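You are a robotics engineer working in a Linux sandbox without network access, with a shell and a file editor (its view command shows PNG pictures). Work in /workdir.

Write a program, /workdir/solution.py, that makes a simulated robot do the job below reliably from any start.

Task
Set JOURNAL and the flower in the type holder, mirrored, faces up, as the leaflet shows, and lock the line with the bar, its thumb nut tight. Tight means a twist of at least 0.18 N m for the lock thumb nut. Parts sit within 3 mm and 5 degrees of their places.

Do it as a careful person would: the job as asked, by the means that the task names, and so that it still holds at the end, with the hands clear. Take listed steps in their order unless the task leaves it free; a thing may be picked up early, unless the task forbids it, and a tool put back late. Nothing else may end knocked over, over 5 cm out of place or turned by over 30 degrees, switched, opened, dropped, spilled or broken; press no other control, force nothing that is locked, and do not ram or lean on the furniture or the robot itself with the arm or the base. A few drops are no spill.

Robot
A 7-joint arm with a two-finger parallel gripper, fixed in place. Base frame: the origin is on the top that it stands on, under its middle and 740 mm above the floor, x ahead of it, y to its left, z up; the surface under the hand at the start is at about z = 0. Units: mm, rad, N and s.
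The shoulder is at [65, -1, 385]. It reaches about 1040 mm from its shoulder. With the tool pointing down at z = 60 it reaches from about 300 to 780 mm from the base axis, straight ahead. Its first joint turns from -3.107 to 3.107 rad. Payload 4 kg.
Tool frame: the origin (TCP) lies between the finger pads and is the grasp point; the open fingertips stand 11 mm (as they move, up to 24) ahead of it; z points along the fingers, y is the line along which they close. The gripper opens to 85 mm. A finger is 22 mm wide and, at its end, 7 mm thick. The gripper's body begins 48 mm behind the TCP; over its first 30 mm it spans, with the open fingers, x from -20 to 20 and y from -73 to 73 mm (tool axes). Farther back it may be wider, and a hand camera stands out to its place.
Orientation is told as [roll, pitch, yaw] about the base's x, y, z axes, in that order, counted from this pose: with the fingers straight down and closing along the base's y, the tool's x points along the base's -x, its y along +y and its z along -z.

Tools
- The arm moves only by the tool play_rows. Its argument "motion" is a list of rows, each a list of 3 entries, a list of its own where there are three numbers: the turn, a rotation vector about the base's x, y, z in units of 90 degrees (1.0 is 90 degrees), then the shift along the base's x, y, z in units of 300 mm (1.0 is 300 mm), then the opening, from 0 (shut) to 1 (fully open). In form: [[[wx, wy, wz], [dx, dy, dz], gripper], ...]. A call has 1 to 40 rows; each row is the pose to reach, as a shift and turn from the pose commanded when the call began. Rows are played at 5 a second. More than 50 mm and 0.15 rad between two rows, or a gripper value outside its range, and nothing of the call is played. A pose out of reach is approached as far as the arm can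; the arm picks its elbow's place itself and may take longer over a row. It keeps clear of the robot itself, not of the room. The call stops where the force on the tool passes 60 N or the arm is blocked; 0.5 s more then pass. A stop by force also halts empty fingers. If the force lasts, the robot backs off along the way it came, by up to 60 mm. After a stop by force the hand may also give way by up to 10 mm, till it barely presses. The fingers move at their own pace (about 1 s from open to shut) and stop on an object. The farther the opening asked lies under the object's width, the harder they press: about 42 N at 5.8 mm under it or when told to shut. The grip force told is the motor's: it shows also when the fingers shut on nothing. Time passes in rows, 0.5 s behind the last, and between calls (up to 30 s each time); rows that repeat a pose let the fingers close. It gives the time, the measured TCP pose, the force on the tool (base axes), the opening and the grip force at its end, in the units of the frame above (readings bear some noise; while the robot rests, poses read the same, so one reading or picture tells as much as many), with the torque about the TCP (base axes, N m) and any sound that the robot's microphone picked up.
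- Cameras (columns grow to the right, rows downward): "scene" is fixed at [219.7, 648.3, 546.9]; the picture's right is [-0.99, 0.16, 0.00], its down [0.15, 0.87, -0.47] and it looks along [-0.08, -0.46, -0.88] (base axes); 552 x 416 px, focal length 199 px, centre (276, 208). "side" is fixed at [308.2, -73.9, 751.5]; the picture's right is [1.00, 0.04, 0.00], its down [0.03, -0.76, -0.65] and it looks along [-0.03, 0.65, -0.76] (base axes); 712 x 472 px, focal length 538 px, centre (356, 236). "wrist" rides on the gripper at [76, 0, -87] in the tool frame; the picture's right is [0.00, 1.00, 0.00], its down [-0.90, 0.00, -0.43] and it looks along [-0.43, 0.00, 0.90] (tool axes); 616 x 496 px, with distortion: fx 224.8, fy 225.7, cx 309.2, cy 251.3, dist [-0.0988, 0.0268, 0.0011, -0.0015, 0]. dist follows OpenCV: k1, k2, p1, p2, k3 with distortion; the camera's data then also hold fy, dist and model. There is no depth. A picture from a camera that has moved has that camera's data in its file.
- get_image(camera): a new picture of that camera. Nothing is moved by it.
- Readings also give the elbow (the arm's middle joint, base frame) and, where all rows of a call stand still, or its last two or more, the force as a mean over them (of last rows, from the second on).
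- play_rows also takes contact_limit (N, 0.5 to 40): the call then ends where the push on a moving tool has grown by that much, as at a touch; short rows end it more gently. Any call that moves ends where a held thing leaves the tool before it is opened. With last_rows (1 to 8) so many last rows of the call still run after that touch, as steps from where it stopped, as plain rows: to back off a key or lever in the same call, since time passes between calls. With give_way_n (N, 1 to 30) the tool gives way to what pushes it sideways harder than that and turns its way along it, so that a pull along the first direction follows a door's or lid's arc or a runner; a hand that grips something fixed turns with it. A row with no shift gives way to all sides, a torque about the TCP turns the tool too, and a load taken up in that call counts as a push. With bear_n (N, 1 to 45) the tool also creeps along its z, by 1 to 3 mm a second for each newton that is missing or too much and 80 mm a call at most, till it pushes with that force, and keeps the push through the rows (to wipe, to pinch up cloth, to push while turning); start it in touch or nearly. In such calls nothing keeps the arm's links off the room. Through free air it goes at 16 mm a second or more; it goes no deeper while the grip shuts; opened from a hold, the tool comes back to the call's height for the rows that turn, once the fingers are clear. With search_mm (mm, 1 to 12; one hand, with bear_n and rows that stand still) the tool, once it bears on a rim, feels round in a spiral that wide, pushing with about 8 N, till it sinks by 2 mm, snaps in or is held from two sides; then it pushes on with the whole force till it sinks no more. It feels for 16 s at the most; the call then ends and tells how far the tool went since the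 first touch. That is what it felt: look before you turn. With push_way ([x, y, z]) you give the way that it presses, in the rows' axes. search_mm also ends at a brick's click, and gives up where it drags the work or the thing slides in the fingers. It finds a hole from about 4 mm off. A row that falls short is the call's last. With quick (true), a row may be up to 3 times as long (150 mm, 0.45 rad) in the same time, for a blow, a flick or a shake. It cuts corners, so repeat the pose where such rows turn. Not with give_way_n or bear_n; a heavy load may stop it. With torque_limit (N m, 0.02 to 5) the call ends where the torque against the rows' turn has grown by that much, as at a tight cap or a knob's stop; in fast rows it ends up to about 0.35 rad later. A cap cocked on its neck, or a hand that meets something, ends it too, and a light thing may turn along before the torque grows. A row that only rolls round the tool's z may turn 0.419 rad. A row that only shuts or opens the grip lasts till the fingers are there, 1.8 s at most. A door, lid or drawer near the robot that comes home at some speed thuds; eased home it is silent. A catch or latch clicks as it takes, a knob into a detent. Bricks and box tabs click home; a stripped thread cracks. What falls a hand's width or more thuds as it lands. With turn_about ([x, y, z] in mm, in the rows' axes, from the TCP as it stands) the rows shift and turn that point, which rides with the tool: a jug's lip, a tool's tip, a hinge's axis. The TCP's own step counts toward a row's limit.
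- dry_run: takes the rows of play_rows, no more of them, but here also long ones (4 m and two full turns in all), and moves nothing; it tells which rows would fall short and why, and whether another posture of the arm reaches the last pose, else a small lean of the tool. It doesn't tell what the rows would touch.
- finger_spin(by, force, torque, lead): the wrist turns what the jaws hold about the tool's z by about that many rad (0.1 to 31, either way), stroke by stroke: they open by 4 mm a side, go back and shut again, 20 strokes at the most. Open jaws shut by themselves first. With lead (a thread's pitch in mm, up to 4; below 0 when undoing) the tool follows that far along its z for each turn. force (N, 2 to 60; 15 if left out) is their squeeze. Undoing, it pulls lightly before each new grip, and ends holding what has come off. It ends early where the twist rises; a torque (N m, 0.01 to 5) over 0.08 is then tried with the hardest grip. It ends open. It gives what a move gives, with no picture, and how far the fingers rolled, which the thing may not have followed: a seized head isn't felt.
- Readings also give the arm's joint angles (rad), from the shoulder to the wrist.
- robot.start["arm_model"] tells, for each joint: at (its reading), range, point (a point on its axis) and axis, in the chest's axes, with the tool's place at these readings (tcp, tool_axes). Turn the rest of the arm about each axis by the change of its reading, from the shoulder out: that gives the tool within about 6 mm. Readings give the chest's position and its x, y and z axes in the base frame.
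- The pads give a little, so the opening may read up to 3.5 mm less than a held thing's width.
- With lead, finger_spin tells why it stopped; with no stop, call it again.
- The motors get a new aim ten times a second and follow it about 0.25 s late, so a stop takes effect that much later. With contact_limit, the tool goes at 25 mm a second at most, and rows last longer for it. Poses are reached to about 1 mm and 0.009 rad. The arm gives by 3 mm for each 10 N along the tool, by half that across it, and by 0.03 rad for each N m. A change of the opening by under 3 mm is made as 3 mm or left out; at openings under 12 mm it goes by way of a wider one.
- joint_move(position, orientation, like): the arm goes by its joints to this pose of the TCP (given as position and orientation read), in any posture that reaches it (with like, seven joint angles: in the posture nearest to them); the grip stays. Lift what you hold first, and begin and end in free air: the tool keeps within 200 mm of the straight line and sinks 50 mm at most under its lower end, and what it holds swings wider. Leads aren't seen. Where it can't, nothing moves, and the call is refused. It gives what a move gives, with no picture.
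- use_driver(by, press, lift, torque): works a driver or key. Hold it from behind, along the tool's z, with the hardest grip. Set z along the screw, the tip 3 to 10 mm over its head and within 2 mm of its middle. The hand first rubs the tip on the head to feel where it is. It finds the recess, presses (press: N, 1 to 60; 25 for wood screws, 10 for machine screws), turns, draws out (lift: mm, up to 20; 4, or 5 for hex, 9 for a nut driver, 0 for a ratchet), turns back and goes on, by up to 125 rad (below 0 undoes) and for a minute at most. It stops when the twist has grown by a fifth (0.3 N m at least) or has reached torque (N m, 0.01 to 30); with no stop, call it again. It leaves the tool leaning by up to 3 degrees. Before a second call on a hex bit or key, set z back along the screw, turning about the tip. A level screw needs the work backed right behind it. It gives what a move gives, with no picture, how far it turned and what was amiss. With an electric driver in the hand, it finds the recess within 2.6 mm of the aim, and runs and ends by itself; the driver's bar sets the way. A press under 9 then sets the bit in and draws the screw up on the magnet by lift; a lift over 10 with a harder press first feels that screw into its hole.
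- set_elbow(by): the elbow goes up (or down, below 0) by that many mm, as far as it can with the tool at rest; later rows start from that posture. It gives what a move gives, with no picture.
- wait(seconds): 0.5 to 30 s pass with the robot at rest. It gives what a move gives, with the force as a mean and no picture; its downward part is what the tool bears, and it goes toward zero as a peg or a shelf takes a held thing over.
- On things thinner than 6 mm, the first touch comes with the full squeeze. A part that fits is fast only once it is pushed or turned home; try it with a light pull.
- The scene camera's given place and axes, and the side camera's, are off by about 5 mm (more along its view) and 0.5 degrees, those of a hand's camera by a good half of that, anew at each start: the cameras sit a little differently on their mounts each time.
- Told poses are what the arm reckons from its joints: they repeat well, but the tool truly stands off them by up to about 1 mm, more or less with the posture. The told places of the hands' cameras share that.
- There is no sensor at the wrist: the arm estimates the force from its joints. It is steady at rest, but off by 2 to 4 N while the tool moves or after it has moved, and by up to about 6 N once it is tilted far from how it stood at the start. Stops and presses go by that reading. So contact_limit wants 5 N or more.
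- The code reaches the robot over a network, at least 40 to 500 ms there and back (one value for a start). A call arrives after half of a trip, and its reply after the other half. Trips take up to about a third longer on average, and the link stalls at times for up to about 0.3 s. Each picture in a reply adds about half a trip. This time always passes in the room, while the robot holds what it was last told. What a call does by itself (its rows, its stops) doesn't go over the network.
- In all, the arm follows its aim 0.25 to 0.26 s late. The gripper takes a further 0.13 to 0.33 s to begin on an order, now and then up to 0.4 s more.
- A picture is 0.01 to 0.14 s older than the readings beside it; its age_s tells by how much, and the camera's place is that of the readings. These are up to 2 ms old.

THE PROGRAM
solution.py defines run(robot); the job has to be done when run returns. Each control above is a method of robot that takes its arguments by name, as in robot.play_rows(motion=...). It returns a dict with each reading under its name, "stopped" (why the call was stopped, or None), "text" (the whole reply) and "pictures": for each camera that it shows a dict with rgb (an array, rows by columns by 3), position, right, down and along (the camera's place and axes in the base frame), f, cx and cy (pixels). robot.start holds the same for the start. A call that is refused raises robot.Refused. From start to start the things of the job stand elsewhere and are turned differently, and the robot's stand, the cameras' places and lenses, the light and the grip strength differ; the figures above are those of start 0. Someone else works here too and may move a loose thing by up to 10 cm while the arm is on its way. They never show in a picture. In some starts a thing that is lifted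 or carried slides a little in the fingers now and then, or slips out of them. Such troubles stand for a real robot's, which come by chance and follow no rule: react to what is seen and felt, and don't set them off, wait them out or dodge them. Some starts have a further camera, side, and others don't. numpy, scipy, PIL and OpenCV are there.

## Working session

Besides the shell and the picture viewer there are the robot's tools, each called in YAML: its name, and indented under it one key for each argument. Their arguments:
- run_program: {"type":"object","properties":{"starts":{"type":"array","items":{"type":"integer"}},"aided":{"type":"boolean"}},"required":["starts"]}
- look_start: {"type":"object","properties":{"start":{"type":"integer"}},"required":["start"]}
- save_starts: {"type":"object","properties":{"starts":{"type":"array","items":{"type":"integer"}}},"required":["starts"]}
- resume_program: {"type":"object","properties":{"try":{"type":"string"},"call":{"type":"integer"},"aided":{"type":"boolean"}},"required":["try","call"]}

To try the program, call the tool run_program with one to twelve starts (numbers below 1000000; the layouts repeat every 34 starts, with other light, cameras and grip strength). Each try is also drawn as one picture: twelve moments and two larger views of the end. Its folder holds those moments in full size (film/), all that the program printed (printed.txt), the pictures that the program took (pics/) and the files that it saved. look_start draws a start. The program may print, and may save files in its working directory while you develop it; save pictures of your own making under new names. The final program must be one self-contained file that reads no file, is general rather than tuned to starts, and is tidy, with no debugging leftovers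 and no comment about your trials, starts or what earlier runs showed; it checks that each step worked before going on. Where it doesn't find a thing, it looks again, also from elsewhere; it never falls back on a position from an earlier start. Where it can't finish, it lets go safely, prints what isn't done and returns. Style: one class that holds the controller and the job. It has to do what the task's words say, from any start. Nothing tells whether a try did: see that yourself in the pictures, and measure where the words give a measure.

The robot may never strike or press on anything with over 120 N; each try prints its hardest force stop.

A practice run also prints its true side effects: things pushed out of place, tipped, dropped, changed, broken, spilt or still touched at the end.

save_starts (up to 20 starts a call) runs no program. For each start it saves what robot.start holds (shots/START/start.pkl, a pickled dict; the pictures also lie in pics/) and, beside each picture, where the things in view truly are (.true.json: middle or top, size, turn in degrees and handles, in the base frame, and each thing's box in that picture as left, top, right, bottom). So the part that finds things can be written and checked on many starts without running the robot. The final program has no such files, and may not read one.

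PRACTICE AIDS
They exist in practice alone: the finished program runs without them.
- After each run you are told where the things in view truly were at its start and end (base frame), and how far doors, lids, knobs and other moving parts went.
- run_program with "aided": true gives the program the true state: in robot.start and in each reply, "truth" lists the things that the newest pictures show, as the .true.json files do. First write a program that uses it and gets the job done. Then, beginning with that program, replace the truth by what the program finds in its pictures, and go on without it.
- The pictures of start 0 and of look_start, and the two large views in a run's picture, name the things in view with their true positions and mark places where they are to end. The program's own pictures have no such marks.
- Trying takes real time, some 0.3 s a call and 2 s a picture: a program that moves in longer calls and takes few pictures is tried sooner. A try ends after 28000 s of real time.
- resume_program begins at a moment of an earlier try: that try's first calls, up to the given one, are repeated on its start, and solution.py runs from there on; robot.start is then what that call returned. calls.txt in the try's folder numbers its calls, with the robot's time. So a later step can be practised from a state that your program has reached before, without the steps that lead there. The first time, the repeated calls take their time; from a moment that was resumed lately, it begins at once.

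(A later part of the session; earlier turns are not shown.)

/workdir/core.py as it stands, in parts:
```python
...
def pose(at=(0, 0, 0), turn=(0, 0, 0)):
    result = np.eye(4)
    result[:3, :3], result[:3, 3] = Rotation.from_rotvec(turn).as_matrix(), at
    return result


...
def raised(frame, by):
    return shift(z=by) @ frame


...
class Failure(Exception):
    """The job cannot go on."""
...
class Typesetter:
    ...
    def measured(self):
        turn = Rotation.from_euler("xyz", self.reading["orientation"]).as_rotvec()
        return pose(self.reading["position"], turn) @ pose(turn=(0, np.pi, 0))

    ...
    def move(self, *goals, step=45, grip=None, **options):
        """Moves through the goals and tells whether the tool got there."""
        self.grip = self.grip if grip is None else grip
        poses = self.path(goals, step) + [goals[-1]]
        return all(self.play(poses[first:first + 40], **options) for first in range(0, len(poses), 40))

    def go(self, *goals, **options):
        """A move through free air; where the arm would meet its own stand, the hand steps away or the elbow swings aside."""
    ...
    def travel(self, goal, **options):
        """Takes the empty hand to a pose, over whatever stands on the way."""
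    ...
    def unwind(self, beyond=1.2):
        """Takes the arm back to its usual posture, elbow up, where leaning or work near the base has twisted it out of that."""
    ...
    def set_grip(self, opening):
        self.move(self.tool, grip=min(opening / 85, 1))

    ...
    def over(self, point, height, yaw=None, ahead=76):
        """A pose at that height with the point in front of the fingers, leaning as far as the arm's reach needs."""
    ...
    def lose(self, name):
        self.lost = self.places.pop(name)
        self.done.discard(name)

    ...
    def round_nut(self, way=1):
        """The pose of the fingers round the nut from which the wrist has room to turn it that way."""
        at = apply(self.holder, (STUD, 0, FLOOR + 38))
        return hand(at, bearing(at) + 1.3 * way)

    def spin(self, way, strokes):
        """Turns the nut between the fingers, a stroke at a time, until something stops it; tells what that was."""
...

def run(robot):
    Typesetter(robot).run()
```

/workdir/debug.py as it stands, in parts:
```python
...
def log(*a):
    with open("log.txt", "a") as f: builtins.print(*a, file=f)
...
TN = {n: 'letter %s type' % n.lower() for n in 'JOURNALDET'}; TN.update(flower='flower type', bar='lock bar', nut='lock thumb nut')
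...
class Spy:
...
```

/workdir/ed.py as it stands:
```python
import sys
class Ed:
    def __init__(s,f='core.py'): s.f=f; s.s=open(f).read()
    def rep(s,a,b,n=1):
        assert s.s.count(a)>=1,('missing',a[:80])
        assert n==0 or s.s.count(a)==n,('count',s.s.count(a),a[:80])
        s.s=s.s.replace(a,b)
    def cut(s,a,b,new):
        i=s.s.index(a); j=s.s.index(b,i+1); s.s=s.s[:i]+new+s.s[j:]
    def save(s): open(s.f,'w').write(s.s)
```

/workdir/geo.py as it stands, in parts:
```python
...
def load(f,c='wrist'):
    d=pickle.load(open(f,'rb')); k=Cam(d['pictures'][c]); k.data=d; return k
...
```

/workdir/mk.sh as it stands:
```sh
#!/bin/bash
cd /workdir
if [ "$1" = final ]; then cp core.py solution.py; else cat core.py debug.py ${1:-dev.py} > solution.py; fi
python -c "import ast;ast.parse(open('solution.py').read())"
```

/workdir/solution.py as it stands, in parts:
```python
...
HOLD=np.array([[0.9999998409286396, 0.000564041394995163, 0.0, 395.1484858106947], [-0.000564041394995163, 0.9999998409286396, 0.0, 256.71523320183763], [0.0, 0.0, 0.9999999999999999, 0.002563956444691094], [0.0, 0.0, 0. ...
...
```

resume_program:
  try: "020_start117"
  call: 204
  aided: true

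```text
start 117: the program ran to its end; ended at 663 s after 95 calls; force stops 0; side effects: none; picture: runs/030_start117/film.png
truly, at the start (base frame, mm): letter j type middle [614.0, 226.0, 17.0], turned 33.0 degrees; letter o type middle [601.0, 161.0, 17.0], turned 33.0 degrees; letter u type middle [588.0, 96.0, 17.0], turned 33.0 degrees; letter r type middle [639.0, 186.0, 17.0], turned 33.0 degrees; letter n type middle [562.0, 136.0, 17.0], turned 33.0 degrees; letter a type middle [497.0, 152.0, 17.0], turned 33.0 degrees; letter l type middle [523.0, 112.0, 17.0], turned 33.0 degrees; flower type middle [626.0, 121.0, 17.0], turned 33.0 degrees; lock bar middle [343.0, 350.0, 5.0], turned 77.0 degrees; lock thumb nut middle [469.0, 385.0, 6.0], turned 122.0 degrees; letter t type middle [549.0, 71.0, 17.0], turned 33.0 degrees; letter d type middle [536.0, 177.0, 17.0], turned 33.0 degrees; type case middle [581.0, 149.0, 6.0], turned 33.0 degrees; letter e type middle [575.0, 202.0, 17.0], turned 33.0 degrees
truly, at the end (base frame, mm): letter j type middle [482.0, 257.0, 52.0], turned 0.0 degrees; letter o type middle [468.0, 257.0, 52.0], turned 0.0 degrees; letter u type middle [453.0, 257.0, 52.0], turned 0.0 degrees; letter r type middle [438.0, 256.0, 52.0], turned 0.0 degrees; letter n type middle [423.0, 257.0, 52.0], turned 0.0 degrees; letter a type middle [406.0, 256.0, 52.0], turned 0.0 degrees; letter l type middle [391.0, 256.0, 52.0], turned 0.0 degrees; flower type middle [375.0, 256.0, 52.0], turned 0.0 degrees; lock bar middle [335.0, 257.0, 44.0], turned 0.0 degrees; lock thumb nut middle [325.0, 256.0, 55.0], turned 49.0 degrees; letter d type middle [536.0, 177.0, 17.0], turned 33.0 degrees; letter e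 type middle [575.0, 202.0, 17.0], turned 33.0 degrees; type case middle [581.0, 149.0, 6.0], turned 33.0 degrees; letter t type middle [549.0, 71.0, 17.0], turned 33.0 degrees; leaflet middle [472.0, 550.0, 133.0], turned -2.0 degrees; foil proof board middle [40.0, 486.0, 2.0], turned 6.0 degrees
```

```bash
cd /workdir && cut -c1-420 runs/030_start117/log.txt | grep -v "^[0-9]* [0-9]*s " | head -120
```

```text
N (52.0, None)
T 0 43.0 1 -0.28 (65.0, None)
T 0 43.0 2 0.13 (87.0, None)
T 23.3 20.3 1 0.09 (72.0, None)
T 23.3 20.3 2 -0.1 (64.0, None)
T 23.3 20.3 3 -0.01 (55.0, None)
T 23.3 20.3 4 0.18 (55.0, None)
T 23.3 20.3 5 0.09 (55.0, None)
T 23.3 19.5 1 0.25 (55.0, None)
T 23.3 19.5 2 -0.28 (52.0, None)
T 23.3 19.5 3 0.09 (51.0, None)
T 23.3 19.5 4 0.24 (51.0, None)
T 23.3 19.5 5 0.06 (51.0, None)
T 22 20.6 1 0.19 (51.0, None)
T 22 20.6 2 0.03 (51.0, None)
T 22 20.6 3 0.02 (51.0, None)
T 22 20.6 4 0.19 (51.0, None)
T 22 20.6 5 0.21 (51.0, None)
T 21 16.5 1 0.01 (51.0, None)
T 21 16.5 2 -0.11 (51.0, None)
T 21 16.5 3 0.04 (51.0, None)
T 21 16.5 4 0.08 (51.0, None)
T 21 16.5 5 -0.08 (51.0, None)
T 0 42.5 1 0.11 (51.0, None)
T 0 42.5 2 0.17 (50.0, None)
T 0 42.5 3 -0.05 (50.0, None)
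T 0 42.5 4 0.34 (50.0, None)
T 0 42.5 5 0.11 (50.0, None)
T 0 43.3 1 0.23 (50.0, None)
T 0 43.3 2 0.0 (49.0, None)
T 0 43.3 3 0.07 (49.0, None)
T 0 43.3 4 0.34 (49.0, None)
T 0 43.3 5 0.21 (49.0, None)
```

```bash
cd /workdir && python - <<'E'
from ed import Ed
e=Ed()
e.cut('''        for _ in range(4):
            why = self.spin(1, 45)''','''    def round_nut(''','''        for _ in range(5):
            why = self.spin(1, 19)
            if "shut on nothing" in why:
                self.move(raised(self.tool, 75))
                self.lose("nut")
                return True
            if "no room" in why:
                self.move(raised(self.tool, 75))
                self.unwind(0)
                self.travel(raised(self.round_nut(), 75))
            elif self.nut_is_down():
                if self.tighten():
                    self.done.add("nut")
                    return True
            elif why:
                self.move(self.round_nut(-1))
                self.spin(-1, 3)
            self.move(self.round_nut())
        raise Failure("the thumb nut does not go down tight")

''')
e.rep('''    def spin(self, way, strokes):''','''    def spin(self, way, strokes, force=15):''')
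e.rep('''by=2.6 * way, force=15, torque=0.3, lead=1.25 * way)''','''by=2.6 * way, force=force, torque=TIGHT, lead=1.25 * way)''')
e.rep('''    def nut_is_down(self):''','''    def tighten(self):
        """Turns the nut with the hardest grip until the fingers only slip on it; tells whether it then bears the twist."""
        for _ in range(5):
            self.move(self.round_nut())
            self.set_grip(0)
            self.move(self.round_nut(-1))
            self.set_grip(38)
        self.move(self.round_nut())
        return "rose to the torque" in self.spin(1, 6, force=60)

    def nut_is_down(self):''')
e.rep('''CLEARANCE = 10
''','''CLEARANCE = 10
TIGHT = 0.23  # N m; the twist asked for, with a margin
''')
e.rep('''        self.go(self.over((*self.tool[:2, 3], 220)''','''        self.go(self.over((*self.tool[:2, 3], 220)''')
e.save()
E
cat > dev.py <<'E'
_t = Typesetter.todo
Typesetter.todo = lambda self: [n for n in _t(self) if n in ('bar', 'nut')]
E
./mk.sh
```

```text
(no output)
```

run_program:
  starts: [141,120,122,139]
  aided: true

```text
start 141: the program ran to its end; ended at 434 s after 127 calls; force stops 0; side effects: none; picture: runs/031_start141/film.png
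truly, at the start (base frame, mm): letter j type middle [853.0, 188.0, 17.0], turned -29.0 degrees; letter o type middle [789.0, 169.0, 17.0], turned -29.0 degrees; letter u type middle [726.0, 149.0, 17.0], turned -29.0 degrees; letter r type middle [830.0, 146.0, 17.0], turned -29.0 degrees; letter n type middle [749.0, 191.0, 17.0], turned -29.0 degrees; letter a type middle [732.0, 255.0, 17.0], turned -29.0 degrees; letter l type middle [709.0, 213.0, 17.0], turned -29.0 degrees; flower type middle [766.0, 127.0, 17.0], turned -29.0 degrees; lock bar middle [239.0, 218.0, 5.0], turned -116.0 degrees; lock thumb nut middle [427.0, 273.0, 6.0], turned -16.0 degrees; letter t type middle [686.0, 171.0, 17.0], turned -29.0 degrees
truly, at the end (base frame, mm): letter j type middle [853.0, 188.0, 17.0], turned -29.0 degrees; letter o type middle [789.0, 169.0, 17.0], turned -29.0 degrees; letter u type middle [726.0, 149.0, 17.0], turned -29.0 degrees; letter r type middle [830.0, 146.0, 17.0], turned -29.0 degrees; letter n type middle [749.0, 191.0, 17.0], turned -29.0 degrees; letter a type middle [732.0, 255.0, 17.0], turned -29.0 degrees; letter l type middle [709.0, 213.0, 17.0], turned -29.0 degrees; flower type middle [766.0, 127.0, 17.0], turned -29.0 degrees; lock bar middle [434.0, 206.0, 44.0], turned 0.0 degrees; lock thumb nut middle [425.0, 206.0, 55.0], turned 7.0 degrees; leaflet middle [541.0, 474.0, 133.0], turned -14.0 degrees; letter t type middle [686.0, 171.0, 17.0], turned -29.0 degrees; letter d type middle [772.0, 233.0, 17.0], turned -29.0 degrees; type case middle [769.0, 180.0, 6.0], turned -29.0 degrees; foil proof board middle [140.0, 436.0, 2.0], turned 6.0 degrees; letter e type middle [813.0, 211.0, 17.0], turned -29.0 degrees

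start 120: the program ran to its end; ended at 691 s after 174 calls; force stops 0; side effects: none; picture: runs/031_start120/film.png
truly, at the start (base frame, mm): letter j type middle [723.0, 128.0, 17.0], turned -37.0 degrees; letter o type middle [657.0, 117.0, 17.0], turned -37.0 degrees; letter u type middle [592.0, 107.0, 17.0], turned -37.0 degrees; letter r type middle [694.0, 90.0, 17.0], turned -37.0 degrees; letter n type middle [620.0, 145.0, 17.0], turned -37.0 degrees; letter a type middle [613.0, 211.0, 17.0], turned -37.0 degrees; letter l type middle [584.0, 173.0, 17.0], turned -37.0 degrees; flower type middle [628.0, 79.0, 17.0], turned -37.0 degrees; lock bar middle [397.0, 364.0, 5.0], turned 42.0 degrees; lock thumb nut middle [186.0, 332.0, 6.0], turned 84.0 degrees
truly, at the end (base frame, mm): letter j type middle [723.0, 128.0, 17.0], turned -37.0 degrees; letter o type middle [657.0, 117.0, 17.0], turned -37.0 degrees; letter u type middle [592.0, 107.0, 17.0], turned -37.0 degrees; letter r type middle [694.0, 90.0, 17.0], turned -37.0 degrees; letter n type middle [620.0, 145.0, 17.0], turned -37.0 degrees; letter a type middle [613.0, 211.0, 17.0], turned -37.0 degrees; letter l type middle [584.0, 173.0, 17.0], turned -37.0 degrees; flower type middle [628.0, 79.0, 17.0], turned -37.0 degrees; lock bar middle [335.0, 206.0, 44.0], turned 0.0 degrees; lock thumb nut middle [325.0, 206.0, 55.0], turned 97.0 degrees; letter t type middle [555.0, 134.0, 17.0], turned -37.0 degrees; leaflet middle [411.0, 527.0, 133.0], turned -3.0 degrees; letter d type middle [649.0, 183.0, 17.0], turned -37.0 degrees; type case middle [639.0, 131.0, 6.0], turned -37.0 degrees; letter e type middle [686.0, 156.0, 17.0], turned -37.0 degrees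; foil proof board middle [40.0, 436.0, 2.0], turned 6.0 degrees

start 122: the program ran to its end; ended at 568 s after 205 calls; force stops 0; side effects: none; picture: runs/031_start122/film.png
truly, at the start (base frame, mm): letter j type middle [788.0, 283.0, 17.0], turned -19.0 degrees; letter o type middle [729.0, 252.0, 17.0], turned -19.0 degrees; letter u type middle [670.0, 221.0, 17.0], turned -19.0 degrees; letter r type middle [773.0, 237.0, 17.0], turned -19.0 degrees; letter n type middle [686.0, 266.0, 17.0], turned -19.0 degrees; letter a type middle [657.0, 327.0, 17.0], turned -19.0 degrees; letter l type middle [642.0, 281.0, 17.0], turned -19.0 degrees; flower type middle [714.0, 206.0, 17.0], turned -19.0 degrees; lock bar middle [473.0, 329.0, 5.0], turned 59.0 degrees; lock thumb nut middle [391.0, 32.0, 6.0], turned 82.0 degrees; leaflet middle [426.0, 508.0, 133.0], turned -3.0 degrees; foil proof board middle [90.0, 436.0, 2.0], turned 6.0 degrees
truly, at the end (base frame, mm): letter j type middle [788.0, 283.0, 17.0], turned -19.0 degrees; letter o type middle [729.0, 252.0, 17.0], turned -19.0 degrees; letter u type middle [670.0, 221.0, 17.0], turned -19.0 degrees; letter r type middle [773.0, 237.0, 17.0], turned -19.0 degrees; letter n type middle [686.0, 266.0, 17.0], turned -19.0 degrees; letter a type middle [657.0, 327.0, 17.0], turned -19.0 degrees; letter l type middle [642.0, 281.0, 17.0], turned -19.0 degrees; flower type middle [714.0, 206.0, 17.0], turned -19.0 degrees; lock bar middle [385.0, 206.0, 44.0], turned 0.0 degrees; lock thumb nut middle [375.0, 206.0, 55.0], turned -137.0 degrees; letter t type middle [627.0, 236.0, 17.0], turned -19.0 degrees; leaflet middle [426.0, 509.0, 133.0], turned -3.0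 degrees; letter d type middle [701.0, 312.0, 17.0], turned -19.0 degrees; type case middle [707.0, 259.0, 6.0], turned -19.0 degrees; foil proof board middle [90.0, 436.0, 2.0], turned 6.0 degrees; letter e type middle [744.0, 297.0, 17.0], turned -19.0 degrees

start 139: the program ran to its end; ended at 387 s after 112 calls; force stops 0; side effects: none; picture: runs/031_start139/film.png
truly, at the start (base frame, mm): letter j type middle [816.0, 293.0, 17.0], turned -7.0 degrees; letter o type middle [764.0, 251.0, 17.0], turned -7.0 degrees; letter u type middle [712.0, 209.0, 17.0], turned -7.0 degrees; letter r type middle [810.0, 245.0, 17.0], turned -7.0 degrees; letter n type middle [718.0, 257.0, 17.0], turned -7.0 degrees; letter a type middle [679.0, 311.0, 17.0], turned -7.0 degrees; letter l type middle [673.0, 263.0, 17.0], turned -7.0 degrees; flower type middle [758.0, 204.0, 17.0], turned -7.0 degrees; lock bar middle [460.0, 86.0, 5.0], turned 35.0 degrees; lock thumb nut middle [519.0, 321.0, 6.0], turned -157.0 degrees; leaflet middle [466.0, 537.0, 133.0], turned 3.0 degrees; foil proof board middle [140.0, 486.0, 2.0], turned 6.0 degrees
truly, at the end (base frame, mm): letter j type middle [816.0, 293.0, 17.0], turned -7.0 degrees; letter o type middle [764.0, 251.0, 17.0], turned -7.0 degrees; letter u type middle [712.0, 209.0, 17.0], turned -7.0 degrees; letter r type middle [810.0, 245.0, 17.0], turned -7.0 degrees; letter n type middle [718.0, 257.0, 17.0], turned -7.0 degrees; letter a type middle [679.0, 311.0, 17.0], turned -7.0 degrees; letter l type middle [673.0, 263.0, 17.0], turned -7.0 degrees; flower type middle [758.0, 204.0, 17.0], turned -7.0 degrees; lock bar middle [435.0, 256.0, 44.0], turned 0.0 degrees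; lock thumb nut middle [425.0, 256.0, 55.0], turned -151.0 degrees; leaflet middle [466.0, 537.0, 133.0], turned 3.0 degrees; letter t type middle [667.0, 215.0, 17.0], turned -7.0 degrees; letter d type middle [724.0, 305.0, 17.0], turned -7.0 degrees; type case middle [741.0, 254.0, 6.0], turned -7.0 degrees; letter e type middle [770.0, 299.0, 17.0], turned -7.0 degrees; foil proof board middle [140.0, 486.0, 2.0], turned 6.0 degrees
```

```bash
cd /workdir && python summ.py 031; for d in runs/031_*; do echo $d; grep "finger_spin\|NUT_IS" $d/log.txt | sed 's/^\([0-9]* [0-9]*s\) finger_spin \([a-z_<]*\).*\(fingers rolled.*\)/\1 \2 \3/' | cut -c1-150 | tail -7; tail -6 $d/log.txt | cut -c1-200; done
```

```text
031_start120 bar:p[-20.3] nut:iSp[-5.1]ttttttttttttttTttttttTT | END [] cpu 7 
031_start122 bar:p[-19.7] nut:p!iSp[-11.4]g[-0.5]RxpiSpR[59.8]iSp[-4.9]ttttttttttttttttTtTd9 | END [] cpu 11 
031_start139 bar:p[-19.5] nut:p[-5.0]ttttttttttttttTT | END [] cpu 4 
031_start141 bar:iSp[-19.8] nut:p[-5.0]ttttttttttttttttTT | END [] cpu 7 
runs/031_start120
129 488s spin<tighten fingers rolled: 2.601', 'strokes: 2']
132 507s spin<tighten fingers rolled: 2.601', 'strokes: 2']
135 524s spin<tighten fingers rolled: 2.601', 'strokes: 2']
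138 550s spin<tighten fingers rolled: 2.601', 'strokes: 3']
142 589s spin<set_nut fingers rolled: 0.995', 'strokes: 5', 'stopped: the twist at the wrist rose to the torque asked for']
   NUT_IS_DOWN True
171 686s spin<tighten fingers rolled: 0.035', 'strokes: 2', 'stopped: the twist at the wrist rose to the torque asked for']
170 673s  tighten<set_nut [326.3, 207.0, 77.8] e[ 0.2  0.3 -0.2] F [-0.6, 2.3, -0.5] o 38.4 0.2 j -0.2 0.7 0.2 j7 0.6 
171 686s finger_spin spin<tighten [325.3, 206.4, 77.8]  F [-1.4, 0.2, -1.1] o 37.8 0.1 j -0.2 0.7 0.2 j7 0.6 ['fingers rolled: 0.035', 'strokes: 2', 'stopped: the twist at the wrist rose to the torque
172 688s  set_grip<spin [325.3, 206.5, 77.8] e[0.  0.1 0. ] F [-1.0, 0.3, -1.2] o 37.8 0.0 j -0.2 0.7 0.2 j7 0.6 
173 689s  spin<tighten [326.4, 207.0, 77.8] e[ 0.3  0.3 -0.2] F [-1.7, 0.3, -1.2] o 37.8 0.1 j -0.2 0.7 0.2 j7 0.6 
174 691s   [325.4, 206.3, 219.9] e[-0.7 -0.4 -0.1] F [-0.9, 1.0, -2.4] o 37.8 0.1 j -0.6 0.4 0.7 j7 0.9 
END [] cpu 7
runs/031_start122
160 406s spin<set_nut fingers rolled: 2.601', 'strokes: 2']
163 422s spin<set_nut fingers rolled: 2.601', 'strokes: 2']
166 439s spin<set_nut fingers rolled: 2.601', 'strokes: 2']
169 458s spin<set_nut fingers rolled: 0.297', 'strokes: 2', 'stopped: the twist at the wrist rose to the torque asked for']
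   NUT_IS_DOWN True
198 544s spin<tighten fingers rolled: 2.601', 'strokes: 2']
201 564s spin<tighten fingers rolled: 0.384', 'strokes: 2', 'stopped: the twist at the wrist rose to the torque asked for']
200 550s  spin<tighten [373.7, 206.3, 78.1] e[-0.6  0.5  0.1] F [0.2, 2.0, 0.0] o 38.0 0.2 j -0.3 0.6 0.3 j7 0.7 
201 564s finger_spin spin<tighten [374.3, 206.9, 77.9]  F [-0.5, 0.5, -0.6] o 37.5 0.0 j -0.2 0.5 0.3 j7 0.4 ['fingers rolled: 0.384', 'strokes: 2', 'stopped: the twist at the wrist rose to the torque
202 565s  set_grip<spin [374.3, 206.9, 77.9] e[0. 0. 0.] F [-0.5, 0.5, -0.6] o 37.5 0.1 j -0.2 0.5 0.3 j7 0.4 
203 567s  spin<tighten [374.1, 205.7, 78.2] e[-0.2 -0.1  0.2] F [-0.1, 0.4, -1.3] o 37.5 0.1 j -0.3 0.6 0.3 j7 0.7 
204 568s   [373.6, 205.9, 220.4] e[-0.7  0.1  0.4] F [1.3, 1.0, -2.0] o 37.5 0.0 j -0.6 0.4 0.8 j7 0.9 
END [] cpu 11
runs/031_start139
68 225s spin<set_nut fingers rolled: 2.601', 'strokes: 2']
71 240s spin<set_nut fingers rolled: 2.601', 'strokes: 2']
74 255s spin<set_nut fingers rolled: 2.601', 'strokes: 2']
77 270s spin<set_nut fingers rolled: 2.601', 'strokes: 2']
80 291s spin<set_nut fingers rolled: 1.222', 'strokes: 3', 'stopped: the twist at the wrist rose to the torque asked for']
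   NUT_IS_DOWN True
109 383s spin<tighten fingers rolled: 0.035', 'strokes: 2', 'stopped: the twist at the wrist rose to the torque asked for']
108 370s  tighten<set_nut [425.5, 254.4, 77.9] e[ 0.2 -0.4 -0.1] F [0.1, -0.4, -0.9] o 38.4 0.1 j -0.4 0.6 0.5 j7 0.8 
109 383s finger_spin spin<tighten [425.4, 254.3, 77.8]  F [0.8, 0.7, -0.3] o 37.1 0.0 j -0.4 0.6 0.5 j7 0.7 ['fingers rolled: 0.035', 'strokes: 2', 'stopped: the twist at the wrist rose to the torque 
110 384s  set_grip<spin [425.4, 254.3, 77.8] e[0. 0. 0.] F [0.8, 0.6, -0.2] o 37.1 0.1 j -0.4 0.6 0.5 j7 0.7 
111 386s  spin<tighten [425.1, 255.0, 77.6] e[-0.2  0.2 -0.4] F [1.1, -0.6, -0.9] o 37.1 0.1 j -0.4 0.6 0.5 j7 0.8 
112 387s   [424.9, 255.1, 219.7] e[-0.4  0.3 -0.3] F [0.1, 0.1, -0.5] o 37.1 0.1 j -0.6 0.4 0.9 j7 0.9 
END [] cpu 4
runs/031_start141
83 264s spin<set_nut fingers rolled: 2.601', 'strokes: 2']
86 279s spin<set_nut fingers rolled: 2.601', 'strokes: 2']
89 305s spin<set_nut fingers rolled: 2.601', 'strokes: 4']
92 320s spin<set_nut fingers rolled: 2.601', 'strokes: 2']
95 340s spin<set_nut fingers rolled: 0.384', 'strokes: 2', 'stopped: the twist at the wrist rose to the torque asked for']
   NUT_IS_DOWN True
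124 430s spin<tighten fingers rolled: 0.384', 'strokes: 2', 'stopped: the twist at the wrist rose to the torque asked for']
123 416s  tighten<set_nut [424.9, 206.1, 77.9] e[ 0.1 -0.  -0.1] F [1.4, 0.5, -2.3] o 38.0 0.1 j -0.3 0.6 0.4 j7 0.7 
124 430s finger_spin spin<tighten [425.1, 206.4, 77.8]  F [0.5, 0.3, -1.0] o 37.6 0.0 j -0.2 0.4 0.4 j7 0.5 ['fingers rolled: 0.384', 'strokes: 2', 'stopped: the twist at the wrist rose to the torque 
125 431s  set_grip<spin [425.1, 206.4, 77.8] e[0. 0. 0.] F [0.5, 0.3, -1.0] o 37.6 0.1 j -0.2 0.4 0.4 j7 0.5 
126 432s  spin<tighten [424.9, 206.2, 78.3] e[0.1 0.1 0.3] F [-0.9, -0.1, -0.4] o 37.6 0.0 j -0.3 0.6 0.5 j7 0.8 
127 434s   [424.0, 206.0, 220.5] e[-0.8 -0.1  0.5] F [0.0, 0.1, -0.2] o 37.6 0.0 j -0.6 0.4 0.8 j7 0.9 
END [] cpu 7
```

```bash
cd /workdir && cp dev.py dev_nut.py && cat > mkexp.py <<'E'
import pickle,glob,sys
d=pickle.load(open(sorted(glob.glob('/workdir/runs/%s/v*.pkl'%sys.argv[1]))[-1],'rb'))
open('/workdir/dev.py','w').write('HOLD=np.array(%r)\n'%d['holder'].tolist()+'''
def run(robot):
    s = Spy(robot); j = s.job = Typesetter(s)
    j.holder = HOLD
    j.grip = 38/85
    def nut():
        r = robot.get_image(camera='wrist')
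        T = {t['name']: t for t in r['truth']}
        return T[TN['nut']]['yaw']
    j.set_grip(38)
    j.move(j.round_nut(1))
    log('N', nut())
    def roll(op, n, way=1):
        j.move(j.round_nut(way))
        j.set_grip(op); j.move(j.tool); f = j.reading['gripper_force']
        j.move(j.tool @ pose(turn=(0, 0, n * way)))
        log('T', op, f, n * way, nut())
        j.set_grip(38)
    if %s: roll(0, 1.2, -1)
    for tq in (0.06, 0.06, 0.1, 0.1, 0.14, 0.18, 0.22, 0.26, 0.3, 0.35, 0.4, 0.5, 0.7):
        j.move(j.round_nut(1))
        j.reading = robot.finger_spin(by=2.0, force=60, torque=tq, lead=1.25); j.tool = j.measured()
        log('S', tq, nut(), j.reading['text'].split('fingers rolled')[1][:150].replace('\\n', ' '))
        j.set_grip(38)
    roll(0, 2.6); roll(0, 2.6)
'''%sys.argv[2])
E
python mkexp.py 020_start117 True; ./mk.sh
```

```text
(no output)
```

resume_program:
  try: "020_start117"
  call: 204
  aided: true

```text
start 117: the program ran to its end; ended at 808 s after 73 calls; force stops 0; side effects: none; picture: runs/032_start117/film.png
truly, at the start (base frame, mm): letter j type middle [614.0, 226.0, 17.0], turned 33.0 degrees; letter o type middle [601.0, 161.0, 17.0], turned 33.0 degrees; letter u type middle [588.0, 96.0, 17.0], turned 33.0 degrees; letter r type middle [639.0, 186.0, 17.0], turned 33.0 degrees; letter n type middle [562.0, 136.0, 17.0], turned 33.0 degrees; letter a type middle [497.0, 152.0, 17.0], turned 33.0 degrees; letter l type middle [523.0, 112.0, 17.0], turned 33.0 degrees; flower type middle [626.0, 121.0, 17.0], turned 33.0 degrees; lock bar middle [343.0, 350.0, 5.0], turned 77.0 degrees; lock thumb nut middle [469.0, 385.0, 6.0], turned 122.0 degrees; letter t type middle [549.0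, 71.0, 17.0], turned 33.0 degrees; letter d type middle [536.0, 177.0, 17.0], turned 33.0 degrees; type case middle [581.0, 149.0, 6.0], turned 33.0 degrees; letter e type middle [575.0, 202.0, 17.0], turned 33.0 degrees
truly, at the end (base frame, mm): letter j type middle [482.0, 257.0, 52.0], turned 0.0 degrees; letter o type middle [468.0, 257.0, 52.0], turned 0.0 degrees; letter u type middle [453.0, 257.0, 52.0], turned 0.0 degrees; letter r type middle [438.0, 256.0, 52.0], turned 0.0 degrees; letter n type middle [423.0, 257.0, 52.0], turned 0.0 degrees; letter a type middle [406.0, 256.0, 52.0], turned 0.0 degrees; letter l type middle [391.0, 256.0, 52.0], turned 0.0 degrees; flower type middle [375.0, 256.0, 52.0], turned 0.0 degrees; lock bar middle [335.0, 257.0, 44.0], turned 0.0 degrees; lock thumb nut middle [325.0, 256.0, 55.0], turned 45.0 degrees; letter d type middle [536.0, 177.0, 17.0], turned 33.0 degrees; letter e type middle [575.0, 202.0, 17.0], turned 33.0 degrees; type case middle [581.0, 149.0, 6.0], turned 33.0 degrees; letter t type middle [549.0, 71.0, 17.0], turned 33.0 degrees; leaflet middle [472.0, 550.0, 133.0], turned -2.0 degrees; foil proof board middle [40.0, 486.0, 2.0], turned 6.0 degrees
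```

```bash
cd /workdir && cut -c1-220 runs/032_start117/log.txt | grep -v "^[0-9]* [0-9]*s " | head -120; python mkexp.py 027_start141 False; ./mk.sh
```

```text
N 52.0
T 0 43.0 -1.2 110.0
S 0.06 79.0 : 0.367 strokes: 2 stopped: the twist at the wrist rose to the torque asked for
S 0.06 75.0 : 0.017 strokes: 2 stopped: the twist at the wrist rose to the torque asked for
S 0.1 72.0 : 0.017 strokes: 2 stopped: the twist at the wrist rose to the torque asked for
S 0.1 70.0 : 0.017 strokes: 2 stopped: the twist at the wrist rose to the torque asked for
S 0.14 70.0 : 0.035 strokes: 2 stopped: the twist at the wrist rose to the torque asked for
S 0.18 66.0 : 0.035 strokes: 2 stopped: the twist at the wrist rose to the torque asked for
S 0.22 58.0 : 0.192 strokes: 2 stopped: the twist at the wrist rose to the torque asked for
S 0.26 51.0 : 0.367 strokes: 2 stopped: the twist at the wrist rose to the torque asked for
S 0.3 50.0 : 2.007 strokes: 3
S 0.35 49.0 : 1.361 strokes: 4 stopped: the twist at the wrist rose to the torque asked for
S 0.4 48.0 : 2.007 strokes: 2
S 0.5 47.0 : 2.007 strokes: 2
S 0.7 47.0 : 2.007 strokes: 2
T 0 43.0 2.6 46.0
T 0 43.3 2.6 45.0
```

resume_program:
  try: "027_start141"
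  call: 114
  aided: true

```text
start 141: the program ran to its end; ended at 553 s after 67 calls; force stops 0; side effects: none; picture: runs/033_start141/film.png
truly, at the start (base frame, mm): letter j type middle [853.0, 188.0, 17.0], turned -29.0 degrees; letter o type middle [789.0, 169.0, 17.0], turned -29.0 degrees; letter u type middle [726.0, 149.0, 17.0], turned -29.0 degrees; letter r type middle [830.0, 146.0, 17.0], turned -29.0 degrees; letter n type middle [749.0, 191.0, 17.0], turned -29.0 degrees; letter a type middle [732.0, 255.0, 17.0], turned -29.0 degrees; letter l type middle [709.0, 213.0, 17.0], turned -29.0 degrees; flower type middle [766.0, 127.0, 17.0], turned -29.0 degrees; lock bar middle [239.0, 218.0, 5.0], turned -116.0 degrees; lock thumb nut middle [427.0, 273.0, 6.0], turned -16.0 degrees; letter t type middle [686.0, 171.0, 17.0], turned -29.0 degrees
truly, at the end (base frame, mm): letter j type middle [853.0, 188.0, 17.0], turned -29.0 degrees; letter o type middle [789.0, 169.0, 17.0], turned -29.0 degrees; letter u type middle [726.0, 149.0, 17.0], turned -29.0 degrees; letter r type middle [830.0, 146.0, 17.0], turned -29.0 degrees; letter n type middle [749.0, 191.0, 17.0], turned -29.0 degrees; letter a type middle [732.0, 255.0, 17.0], turned -29.0 degrees; letter l type middle [709.0, 213.0, 17.0], turned -29.0 degrees; flower type middle [766.0, 127.0, 17.0], turned -29.0 degrees; lock bar middle [434.0, 206.0, 44.0], turned 0.0 degrees; lock thumb nut middle [425.0, 206.0, 55.0], turned 7.0 degrees; letter t type middle [686.0, 171.0, 17.0], turned -29.0 degrees; leaflet middle [541.0, 474.0, 133.0], turned -14.0 degrees; type case middle [769.0, 180.0, 6.0], turned -29.0 degrees; letter d type middle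 [772.0, 233.0, 17.0], turned -29.0 degrees; foil proof board middle [140.0, 436.0, 2.0], turned 6.0 degrees; letter e type middle [813.0, 211.0, 17.0], turned -29.0 degrees
```

```bash
cd /workdir && cut -c1-220 runs/033_start141/log.txt | grep -v "^[0-9]* [0-9]*s " | head -120
```

```text
N 93.0
S 0.06 35.0 : 0.733 strokes: 2 stopped: the twist at the wrist rose to the torque asked for
S 0.06 27.0 : 0.017 strokes: 2 stopped: the twist at the wrist rose to the torque asked for
S 0.1 25.0 : 0.035 strokes: 2 stopped: the twist at the wrist rose to the torque asked for
S 0.1 24.0 : 0.035 strokes: 2 stopped: the twist at the wrist rose to the torque asked for
S 0.14 19.0 : 0.035 strokes: 2 stopped: the twist at the wrist rose to the torque asked for
S 0.18 16.0 : 0.035 strokes: 2 stopped: the twist at the wrist rose to the torque asked for
S 0.22 12.0 : 2.007 strokes: 3
S 0.26 11.0 : 2.007 strokes: 2
S 0.3 10.0 : 2.007 strokes: 2
S 0.35 10.0 : 2.007 strokes: 2
S 0.4 9.0 : 2.007 strokes: 2
S 0.5 8.0 : 2.007 strokes: 2
S 0.7 8.0 : 2.007 strokes: 2
T 0 22.6 2.6 7.0
T 0 22.3 2.6 7.0
```

```bash
cd /workdir && python - <<'E'
from ed import Ed
e=Ed()
e.rep("TIGHT = 0.23  # N m; the twist asked for, with a margin","TIGHT = 0.19  # N m")
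e.rep('''        for _ in range(5):
            self.move(self.round_nut())
            self.set_grip(0)''','''        for _ in range(8):
            self.move(self.round_nut())
            self.set_grip(0)''')
e.rep("self.spin(1, 6, force=60)","self.spin(1, 3, force=60)")
e.save()
E
cp core.py core_v6.py; cat dev_drops.py; cat dev_overturn.py; cut -c1-230 runs/031_start122/log.txt | sed -n '/===== nut/,/finger_spin/p' | grep -v "^[0-9]* pic" | head -120
```

```text
# ======== fake drops
LIMIT = 1100
_go = Typesetter.go
def fgo(self, *goals, **o):
    if not hasattr(self, 'rng'): self.rng = np.random.default_rng(int(abs(self.robot.start['position'][0]) * 10) + SEED); self.dropped = Counter()
    r = self.rng
    if self.held is not None and self.part in DROPS and self.dropped[self.part] < TIMES:
        poses = self.path(goals, 4)
        ok = [k for k, p in enumerate(poses) if abs((inv(self.holder) @ p @ self.held)[1, 3]) < NEAR]
        if ok and r.random() < CHANCE and (NEAR > 100 or self.in_channel(goals[-1] @ self.held)):
            self.dropped[self.part] += 1
            k = int(r.choice(ok))
            self.move(*poses[k % 6:k + 1:6])
            c = (self.tool @ self.held)[:3, 3] + [0, 0, 10]
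            turn = (self.tool @ self.held)[:3, :3] @ (r.normal(size=3) * [TILT, TILT, 0.1])
            self.move(shift(*c) @ pose((0, 0, 4), turn) @ shift(*-c) @ self.tool)
            log('FAKE drop', self.part, ps(inv(self.holder) @ self.tool @ self.held))
            self.move(self.tool, grip=0.45); self.move(self.tool @ shift(z=-15))
            raise Slip
    return _go(self, *goals, **o)
Typesetter.go = fgo
_todo = Typesetter.todo
Typesetter.todo = lambda self: [n for n in _todo(self) if n in SPARES or n in ONLY]
# test: treat the nut as overturned at first, so that it is turned over twice
_t = Typesetter.todo
Typesetter.todo = lambda self: [n for n in _t(self) if n in ('bar', 'nut')]
_s = Typesetter.step
def st(self, name):
    if name == 'nut' and not hasattr(self, 'once'):
        self.once = True; self.travel(self.places['nut'] @ self.plan('nut').tool @ HOVER, grip=0.5); self.sight('nut')
        self.places[NUT_OVERTURNED] = self.places.pop('nut'); return
    _s(self, name)
Typesetter.step = st
===== nut
   PLAN nut (0.0 0.0 26.6|0.0 t0.0) fits
28 48s  travel [366.5, 32.7, 101.4] e[-0.  -0.4 -0.2] F [-1.0, 2.6, 1.3] o 40.8 0.0 j 0.2 -0.6 0.2 j7 0.5 
   SIGHT nut True [0.95] (-54.2 -173.7 0.0|-0.1 t0.0) TRUE (-53.8 -173.8 0.0|81.9 t0.0) tilt 0
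30 51s  feel<pick [390.4, 32.5, 66.4] e[-0.2  0.3 -0.2] F [-1.1, 0.9, 0.9] o 40.8 0.0 j 0.1 -0.6 0.1 j7 0.5 
31 54s  feel<pick [390.8, 32.2, 26.3] e[ 0.2  0.  -0.3] F [-1.3, 1.1, 2.0] o 40.8 0.2 j 0.0 -0.6 0.0 j7 0.5 
32 56s  set_grip<pick [390.8, 32.2, 26.3] e[ 0.2  0.  -0.3] F [-1.3, 0.6, 1.9] o 24.8 21.2 j 0.0 -0.6 0.0 j7 0.5 
33 59s  carry<onto_stud [379.3, 154.7, 96.4] e[  5.  -51.1   1.8] F [0.0, -0.2, 0.4] o 0.0 13.6 j 0.0 -0.1 0.3 j7 1.0 ['stopped in row 13: the held thing left the tool; the commanded pose is now the measured one']
   CHECK_LINE [] []
35 61s  travel<search [347.9, 139.3, 180.0] e[ 0. -0.  0.] F [0.2, 1.5, 0.0] o 0.0 14.0 j 0.3 -0.3 0.5 j7 0.3 
   SUSPECTS (-2.4 -138.3 0.0|-0.1 t0.0) 0.91 (-6.0 -134.1 0.0|-0.1 t0.0) 0.76
38 64s  travel<inspect [367.4, 54.0, 104.5] e[-0.1 -0.4 -0.5] F [-0.5, 2.3, 0.6] o 0.0 14.9 j 0.2 -0.5 0.2 j7 0.5 
41 67s  travel<inspect [576.0, 6.8, 94.9] e[-0.4  0.2 -0.1] F [-1.2, 1.0, -0.2] o 0.0 13.5 j -0.1 0.1 0.7 j7 1.5 
44 73s  travel<inspect [306.0, 126.6, 95.3] e[-0.4  0.   0.3] F [0.0, 0.7, 0.0] o 0.0 13.4 j 0.4 -1.3 0.2 j7 -0.7 
   INSPECT True [0.91, 0.91, 0.77, 0.77] None None
   SEARCH nut (-2.3 -138.8 0.0|0.4 t0.0) missing ['J', 'O', 'U', 'R', 'N', 'A', 'L', 'D', 'E', 'T', 'flower'] None
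46 76s  travel<unwind [360.2, 159.9, 320.0] e[ 0.5 -0.6  0. ] F [0.6, 1.6, -1.1] o 0.0 14.0 j 1.2 -0.3 1.1 j7 -1.6 
   PLAN nut (0.0 0.0 26.6|15.0 t0.0) fits
48 81s  travel [418.7, 61.1, 101.8] e[0.4 0.7 0.2] F [-2.0, 0.7, 0.7] o 40.0 0.1 j 0.2 -0.4 0.3 j7 0.5 
   SIGHT nut True [0.95] (-2.2 -138.7 0.0|0.4 t0.0) TRUE (-1.8 -138.9 0.0|-60.1 t0.0) tilt 180 top 12.0
50 83s  feel<pick [442.3, 66.7, 66.8] e[-0.2 -0.6  0.2] F [-1.8, 1.6, 0.1] o 40.0 0.0 j 0.2 -0.5 0.3 j7 0.5 
51 86s  feel<pick [442.0, 67.3, 26.3] e[-0.5  0.  -0.3] F [-0.4, 1.3, 1.8] o 40.0 0.1 j 0.1 -0.5 0.2 j7 0.6 
52 88s  set_grip<pick [442.1, 67.3, 26.4] e[-0.4  0.  -0.2] F [-0.2, 1.1, 2.0] o 24.0 20.4 j 0.1 -0.5 0.2 j7 0.6 
53 92s  carry<onto_stud [374.0, 206.2, 94.1] e[-0.3  0.4 -0.5] F [-0.6, 0.3, 0.9] o 24.0 19.6 j -0.0 0.1 0.3 j7 1.2 
   GAUGE nut [0.96] (-70.2 -0.5 67.5|107.7 t0.2) held [-0.87  0.   26.61] TRUE (-70.5 0.2 68.0|31.9 t0.0) tilt 180 top 80.0 dev [ 0.33 -0.67 -0.51]
55 93s  onto_stud<set_nut [374.0, 206.3, 92.1] e[-0.1 -0.3  0.5] F [-0.6, 0.5, 0.8] o 24.0 21.0 j -0.0 0.1 0.3 j7 1.2 
56 95s  feel<lower [374.5, 206.7, 75.2] e[0.4 0.1 0.6] F [-0.8, 1.2, 2.5] o 24.0 20.8 j -0.0 0.1 0.3 j7 1.2 ["stopped in row 7: the force on the tool changed by as much as was asked; the commanded pose now lies on the row's line, 
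57 96s  lower<onto_stud [374.5, 206.7, 75.2] e[ 0.4  0.1 -0.2] F [-0.8, 1.2, 2.5] o 24.0 20.8 j -0.0 0.1 0.3 j7 1.2 
   LOWER -11.4
   FREE_SPOT (-139.3 134.3 0.0|44.9 t0.0) (305.6 340.6 26.6|45.0 t0.0)
59 100s  carry<put_down [305.3, 339.8, 40.6] e[-0.3 -0.8 -0. ] F [-0.6, 1.3, 0.2] o 24.0 20.5 j 0.2 -0.4 0.3 j7 0.2 
60 102s  feel<lower [305.7, 340.6, 26.1] e[ 0.1 -0.  11.5] F [0.0, 1.0, 2.1] o 24.0 20.5 j 0.1 -0.4 0.3 j7 0.2 ["stopped in row 7: the force on the tool changed by as much as was asked; the commanded pose now lies on the row's lin
61 103s  lower<put_down [305.7, 340.6, 26.1] e[ 0.1 -0.  -0.2] F [0.0, 0.9, 1.9] o 24.0 20.5 j 0.1 -0.4 0.3 j7 0.2 
   LOWER -0.5
62 104s  set_grip<let_go [305.7, 340.6, 26.1] e[ 0.1 -0.  -0.2] F [-0.3, 1.3, 1.4] o 34.5 0.1 j 0.1 -0.4 0.3 j7 0.2 
63 106s  let_go<put_down [305.4, 340.6, 101.7] e[-0.2 -0.   0.4] F [-0.2, 2.9, -1.0] o 34.5 0.0 j 0.2 -0.4 0.5 j7 0.2 
   CHECK_LINE [] []
   PLAN ('overturned nut', (24.5, 24.5, 12)) (-14.0 8.1 23.8|-30.0 t60.2) fits
65 110s  travel [218.6, 317.1, 106.7] e[ 4.1  1.4 67.3] F [0.6, 0.8, 0.2] o 40.5 0.1 j -0.4 -1.4 -1.4 j7 -0.4 ["out of reach, approached as far as the arm can: row 11 (row 11: the arm would meet the robot's body; short by 5.0 mm a
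66 115s  travel [215.4, 314.8, 39.1] e[ 0.9 -0.9 -0.3] F [0.3, 0.7, 0.2] o 40.5 0.1 j 0.7 -1.1 -0.1 j7 -1.1 
67 117s  feel<pick [256.1, 326.8, 43.5] e[ 0.3 -0.  -0.2] F [-1.1, 0.6, -0.8] o 40.5 0.0 j 0.7 -0.9 -0.3 j7 -1.1 
68 120s  feel<pick [289.6, 335.7, 23.4] e[ 0.2 -0.1 -0.4] F [-2.3, 0.2, -0.8] o 40.5 0.1 j 0.7 -0.9 -0.4 j7 -1.1 
69 122s  set_grip<pick [289.6, 335.7, 23.5] e[ 0.2 -0.1 -0.3] F [-2.3, 0.3, -0.8] o 0.0 14.4 j 0.7 -0.9 -0.4 j7 -1.1 
70 123s  set_grip<pick [289.6, 335.7, 23.5] e[ 0.2 -0.1 -0.3] F [-2.3, 0.3, -0.8] o 40.0 0.1 j 0.7 -0.9 -0.4 j7 -1.1 
71 125s  pick [231.1, 320.0, 58.0] e[ 0.4 -0.1 -0.6] F [0.9, 1.6, -0.8] o 40.0 0.1 j 0.7 -1.0 -0.2 j7 -1.0 
72 dry would fall short: row 4, 5 (row 4: joint 4, 6 at its end (1 is at the shoulder); short by 14.0 mm and 0.122 rad; another posture of the arm reaches the last pose)
73 dry would fall short: row 3, 4, 5, 6, 7, 8 (row 3: joint 4, 6 at its end (1 is at the shoulder); short by 33.0 mm and 0.14 rad; another posture of the arm reaches the last pose)
74 dry would fall short: row 2, 3, 4, 5, 6, 7, 8 (row 2: joint 4 at its end (1 is at the shoulder); short by 19.0 mm and 0.087 rad; another posture of the arm reaches the last pose)
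75 dry would fall short: row 2, 3, 4, 5, 6, 7, 8, 9 (row 2: joint 4 at its end (1 is at the shoulder); short by 17.0 mm and 0.07 rad; another posture of the arm reaches the last pose)
76 dry would fall short: row 2, 3, 4, 5, 6, 7 (row 2: joint 4, 6 at its end (1 is at the shoulder); short by 18.0 mm and 0.052 rad; another posture of the arm reaches the last pose)
77 dry would fall short: row 4, 5 (row 4: joint 4, 6 at its end (1 is at the shoulder); short by 14.0 mm and 0.122 rad; another posture of the arm reaches the last pose)
78 dry would fall short: row 4, 5, 6, 7, 8, 9 (row 4: joint 4, 6 at its end (1 is at the shoulder); short by 14.0 mm and 0.14 rad; another posture of the arm reaches the last pose)
79 dry would fall short: row 3, 4, 5, 6, 7, 8, 9, 10, 11 (row 3: joint 4, 6 at its end (1 is at the shoulder); short by 18.0 mm and 0.14 rad; another posture of the arm reaches the last pose)
80 dry would fall short: row 2, 3, 4, 5, 6, 7, 8 (row 2: joint 4 at its end (1 is at the shoulder); short by 18.0 mm and 0.087 rad; another posture of the arm reaches the last pose)
82 134s  travel<search [459.2, 271.4, 179.6] e[-0.4  0.2 -0.4] F [-0.3, 1.3, -0.1] o 40.0 0.1 j -0.9 -2.3 -1.0 j7 2.5 
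   SUSPECTS (-68.4 85.0 0.0|-0.1 t0.0) 0.92 (-61.9 85.0 0.0|-0.1 t0.0) 0.84
85 136s  travel<inspect [320.1, 238.7, 105.2] e[-0.  -0.7  0.2] F [0.2, 1.9, 0.3] o 40.0 0.1 j -0.7 -2.0 -0.6 j7 2.1 
88 139s  travel<inspect [239.8, 229.8, 95.0] e[-0.2 -0.   0. ] F [1.2, 0.9, -0.4] o 40.0 0.2 j -0.8 -1.7 -0.6 j7 2.4 
   INSPECT True [0.92, 0.92, 0.77, 0.75] None None
   SEARCH nut (-69.5 84.3 0.0|-0.5 t0.0) missing ['J', 'O', 'U', 'R', 'N', 'A', 'L', 'D', 'E', 'T', 'flower'] None
90 142s  travel<unwind [359.9, 160.3, 320.1] e[ 0.2 -0.2  0.1] F [-1.3, 0.4, -1.5] o 40.0 0.1 j -1.7 -2.3 -1.4 j7 2.8 
   PLAN nut (0.0 0.0 26.6|45.0 t0.0) fits
92 145s  travel [357.1, 272.2, 100.9] e[ 0.1 -0.3 -0.7] F [-0.8, 1.4, -0.2] o 40.0 0.0 j -1.1 -1.9 -1.0 j7 2.1 
   SIGHT nut True [0.92] (-68.9 84.9 0.0|-0.5 t0.0) TRUE (-68.4 85.2 0.0|-37.1 t0.0) tilt 180 top 12.0
94 148s  feel<pick [375.7, 290.9, 66.3] e[ 0.2  0.2 -0.3] F [-0.6, -0.3, 1.2] o 40.0 0.0 j -1.0 -1.8 -1.0 j7 2.1 
95 150s  feel<pick [375.8, 290.5, 26.7] e[ 0.3 -0.2  0.1] F [-0.9, 1.4, 0.5] o 40.0 0.1 j -1.0 -1.7 -0.9 j7 2.0 
96 152s  set_grip<pick [375.9, 290.5, 27.0] e[ 0.4 -0.2  0.4] F [-0.8, 1.4, 1.0] o 24.8 21.0 j -1.0 -1.7 -0.9 j7 2.0 
97 156s  carry<onto_stud [374.6, 212.4, 96.4] e[0.3 6.6 1.8] F [0.1, 0.9, 0.1] o 24.8 20.7 j -1.5 -1.6 -1.5 j7 3.1 ['out of reach, approached as far as the arm can: row 12 (row 12: joint 7 at its end (1 is at the shoulder); short 
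98 157s  feel<lower [374.8, 212.5, 86.4] e[ 0.2  0.1 62.8] F [0.9, 0.6, -0.3] o 24.5 20.9 j -1.5 -1.6 -1.5 j7 3.1 ["stopped in row 6: the force on the tool changed by as much as was asked; the commanded pose now lies on the row's 
99 158s  lower<drop_off [374.8, 212.6, 86.5] e[ 0.2  0.2 -0.1] F [0.9, 0.6, -0.3] o 24.5 20.8 j -1.5 -1.6 -1.5 j7 3.1 
   LOWER 59.8
100 160s  set_grip<let_go [374.8, 212.6, 86.5] e[ 0.2  0.2 -0.1] F [0.8, 0.6, 0.0] o 34.8 0.0 j -1.5 -1.6 -1.5 j7 3.1 
101 161s  let_go<drop_off [374.2, 212.1, 161.8] e[-0.4 -0.4  0.2] F [-0.7, 0.6, -0.6] o 34.8 0.1 j -1.7 -1.7 -1.7 j7 3.1 
102 163s  travel<unwind [359.4, 160.0, 320.6] e[-0.3 -0.5  0.6] F [0.1, 2.0, -1.0] o 34.8 0.0 j -2.0 -2.1 -1.8 j7 3.1 
103 176s joint_move unwind<_run_code [360.0, 160.4, 319.9]  F [-0.9, 2.3, -1.9] o 34.8 0.1 j 0.0 -0.0 1.0 j7 0.0 
105 178s  travel<search [345.3, 192.6, 179.5] e[-0.3 -0.1 -0.5] F [-0.3, 1.2, 1.3] o 34.8 0.1 j 0.0 -0.0 0.5 j7 0.0 
   SUSPECTS (-53.1 183.4 0.0|-0.1 t0.0) 0.82 (-54.7 174.4 0.0|-0.1 t0.0) 0.72 (-382.3 188.8 0.0|-0.1 t0.0) 0.62
108 181s  travel<inspect [341.3, 331.5, 104.6] e[-0.5  0.1 -0.4] F [-0.1, 0.6, -0.1] o 34.8 0.1 j -0.0 0.1 0.5 j7 -0.1 
   INSPECT True [0.94, 0.94, 0.68, 0.68] None None
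   SEARCH nut (-53.4 185.2 0.0|-0.4 t0.0) missing ['J', 'O', 'U', 'R', 'N', 'A', 'L', 'D', 'E', 'T', 'flower'] None
   PLAN nut (0.0 0.0 26.6|-60.0 t0.0) fits
111 186s  travel [377.8, 412.9, 102.1] e[-0.6  0.2  0.5] F [-1.0, -0.4, 0.1] o 40.8 0.0 j 0.5 -0.5 0.8 j7 -1.5 
   SIGHT nut True [0.93] (-53.1 185.3 0.0|-0.4 t0.0) TRUE (-53.2 185.2 0.0|73.9 t0.0) tilt 0
113 189s  feel<pick [391.0, 391.2, 66.5] e[-0.1  0.1 -0.1] F [-0.7, 1.1, 1.3] o 40.8 0.0 j 0.4 -0.6 0.7 j7 -1.5 
114 191s  feel<pick [391.3, 390.8, 27.6] e[ 0.2 -0.3  1. ] F [-0.1, -1.0, 1.4] o 40.8 0.1 j 0.4 -0.6 0.6 j7 -1.4 
115 193s  set_grip<pick [391.1, 391.0, 26.4] e[ 0.  -0.1 -0.2] F [-0.4, 0.0, 0.5] o 24.0 20.9 j 0.4 -0.6 0.6 j7 -1.4 
116 199s  carry<onto_stud [374.4, 205.6, 94.6] e[ 0.1 -0.2  0. ] F [-0.5, 2.3, 0.8] o 24.0 20.8 j -0.3 0.5 0.4 j7 0.8 
   GAUGE nut [0.97] (-70.0 -0.5 68.0|107.6 t0.1) held [-0.25  0.   26.61] TRUE (-69.5 0.2 68.0|-118.1 t0.0) tilt 0 dev [-0.52 -0.66 -0.01]
118 200s  onto_stud<set_nut [374.1, 206.1, 91.0] e[-0.1  0.  -0.6] F [-0.5, 1.7, 0.3] o 24.0 20.8 j -0.3 0.5 0.4 j7 0.8 
119 202s  feel<lower [374.2, 206.1, 81.7] e[-0.   0.   7.1] F [-0.1, 1.8, 2.2] o 24.0 20.0 j -0.2 0.6 0.3 j7 0.8 ["stopped in row 6: the force on the tool changed by as much as was asked; the commanded pose now lies on the row's l
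120 203s  lower<onto_stud [374.2, 206.1, 81.7] e[-0.   0.  -0.2] F [-0.1, 2.0, 2.1] o 24.0 20.8 j -0.2 0.6 0.3 j7 0.8 
   LOWER -4.9
121 212s finger_spin spin<set_nut [373.9, 206.2, 81.2]  F [-1.4, 1.5, -0.2] o 37.5 0.0 j 0.2 -0.6 0.3 j7 -0.8 ['fingers rolled: 2.601', 'strokes: 2']
```

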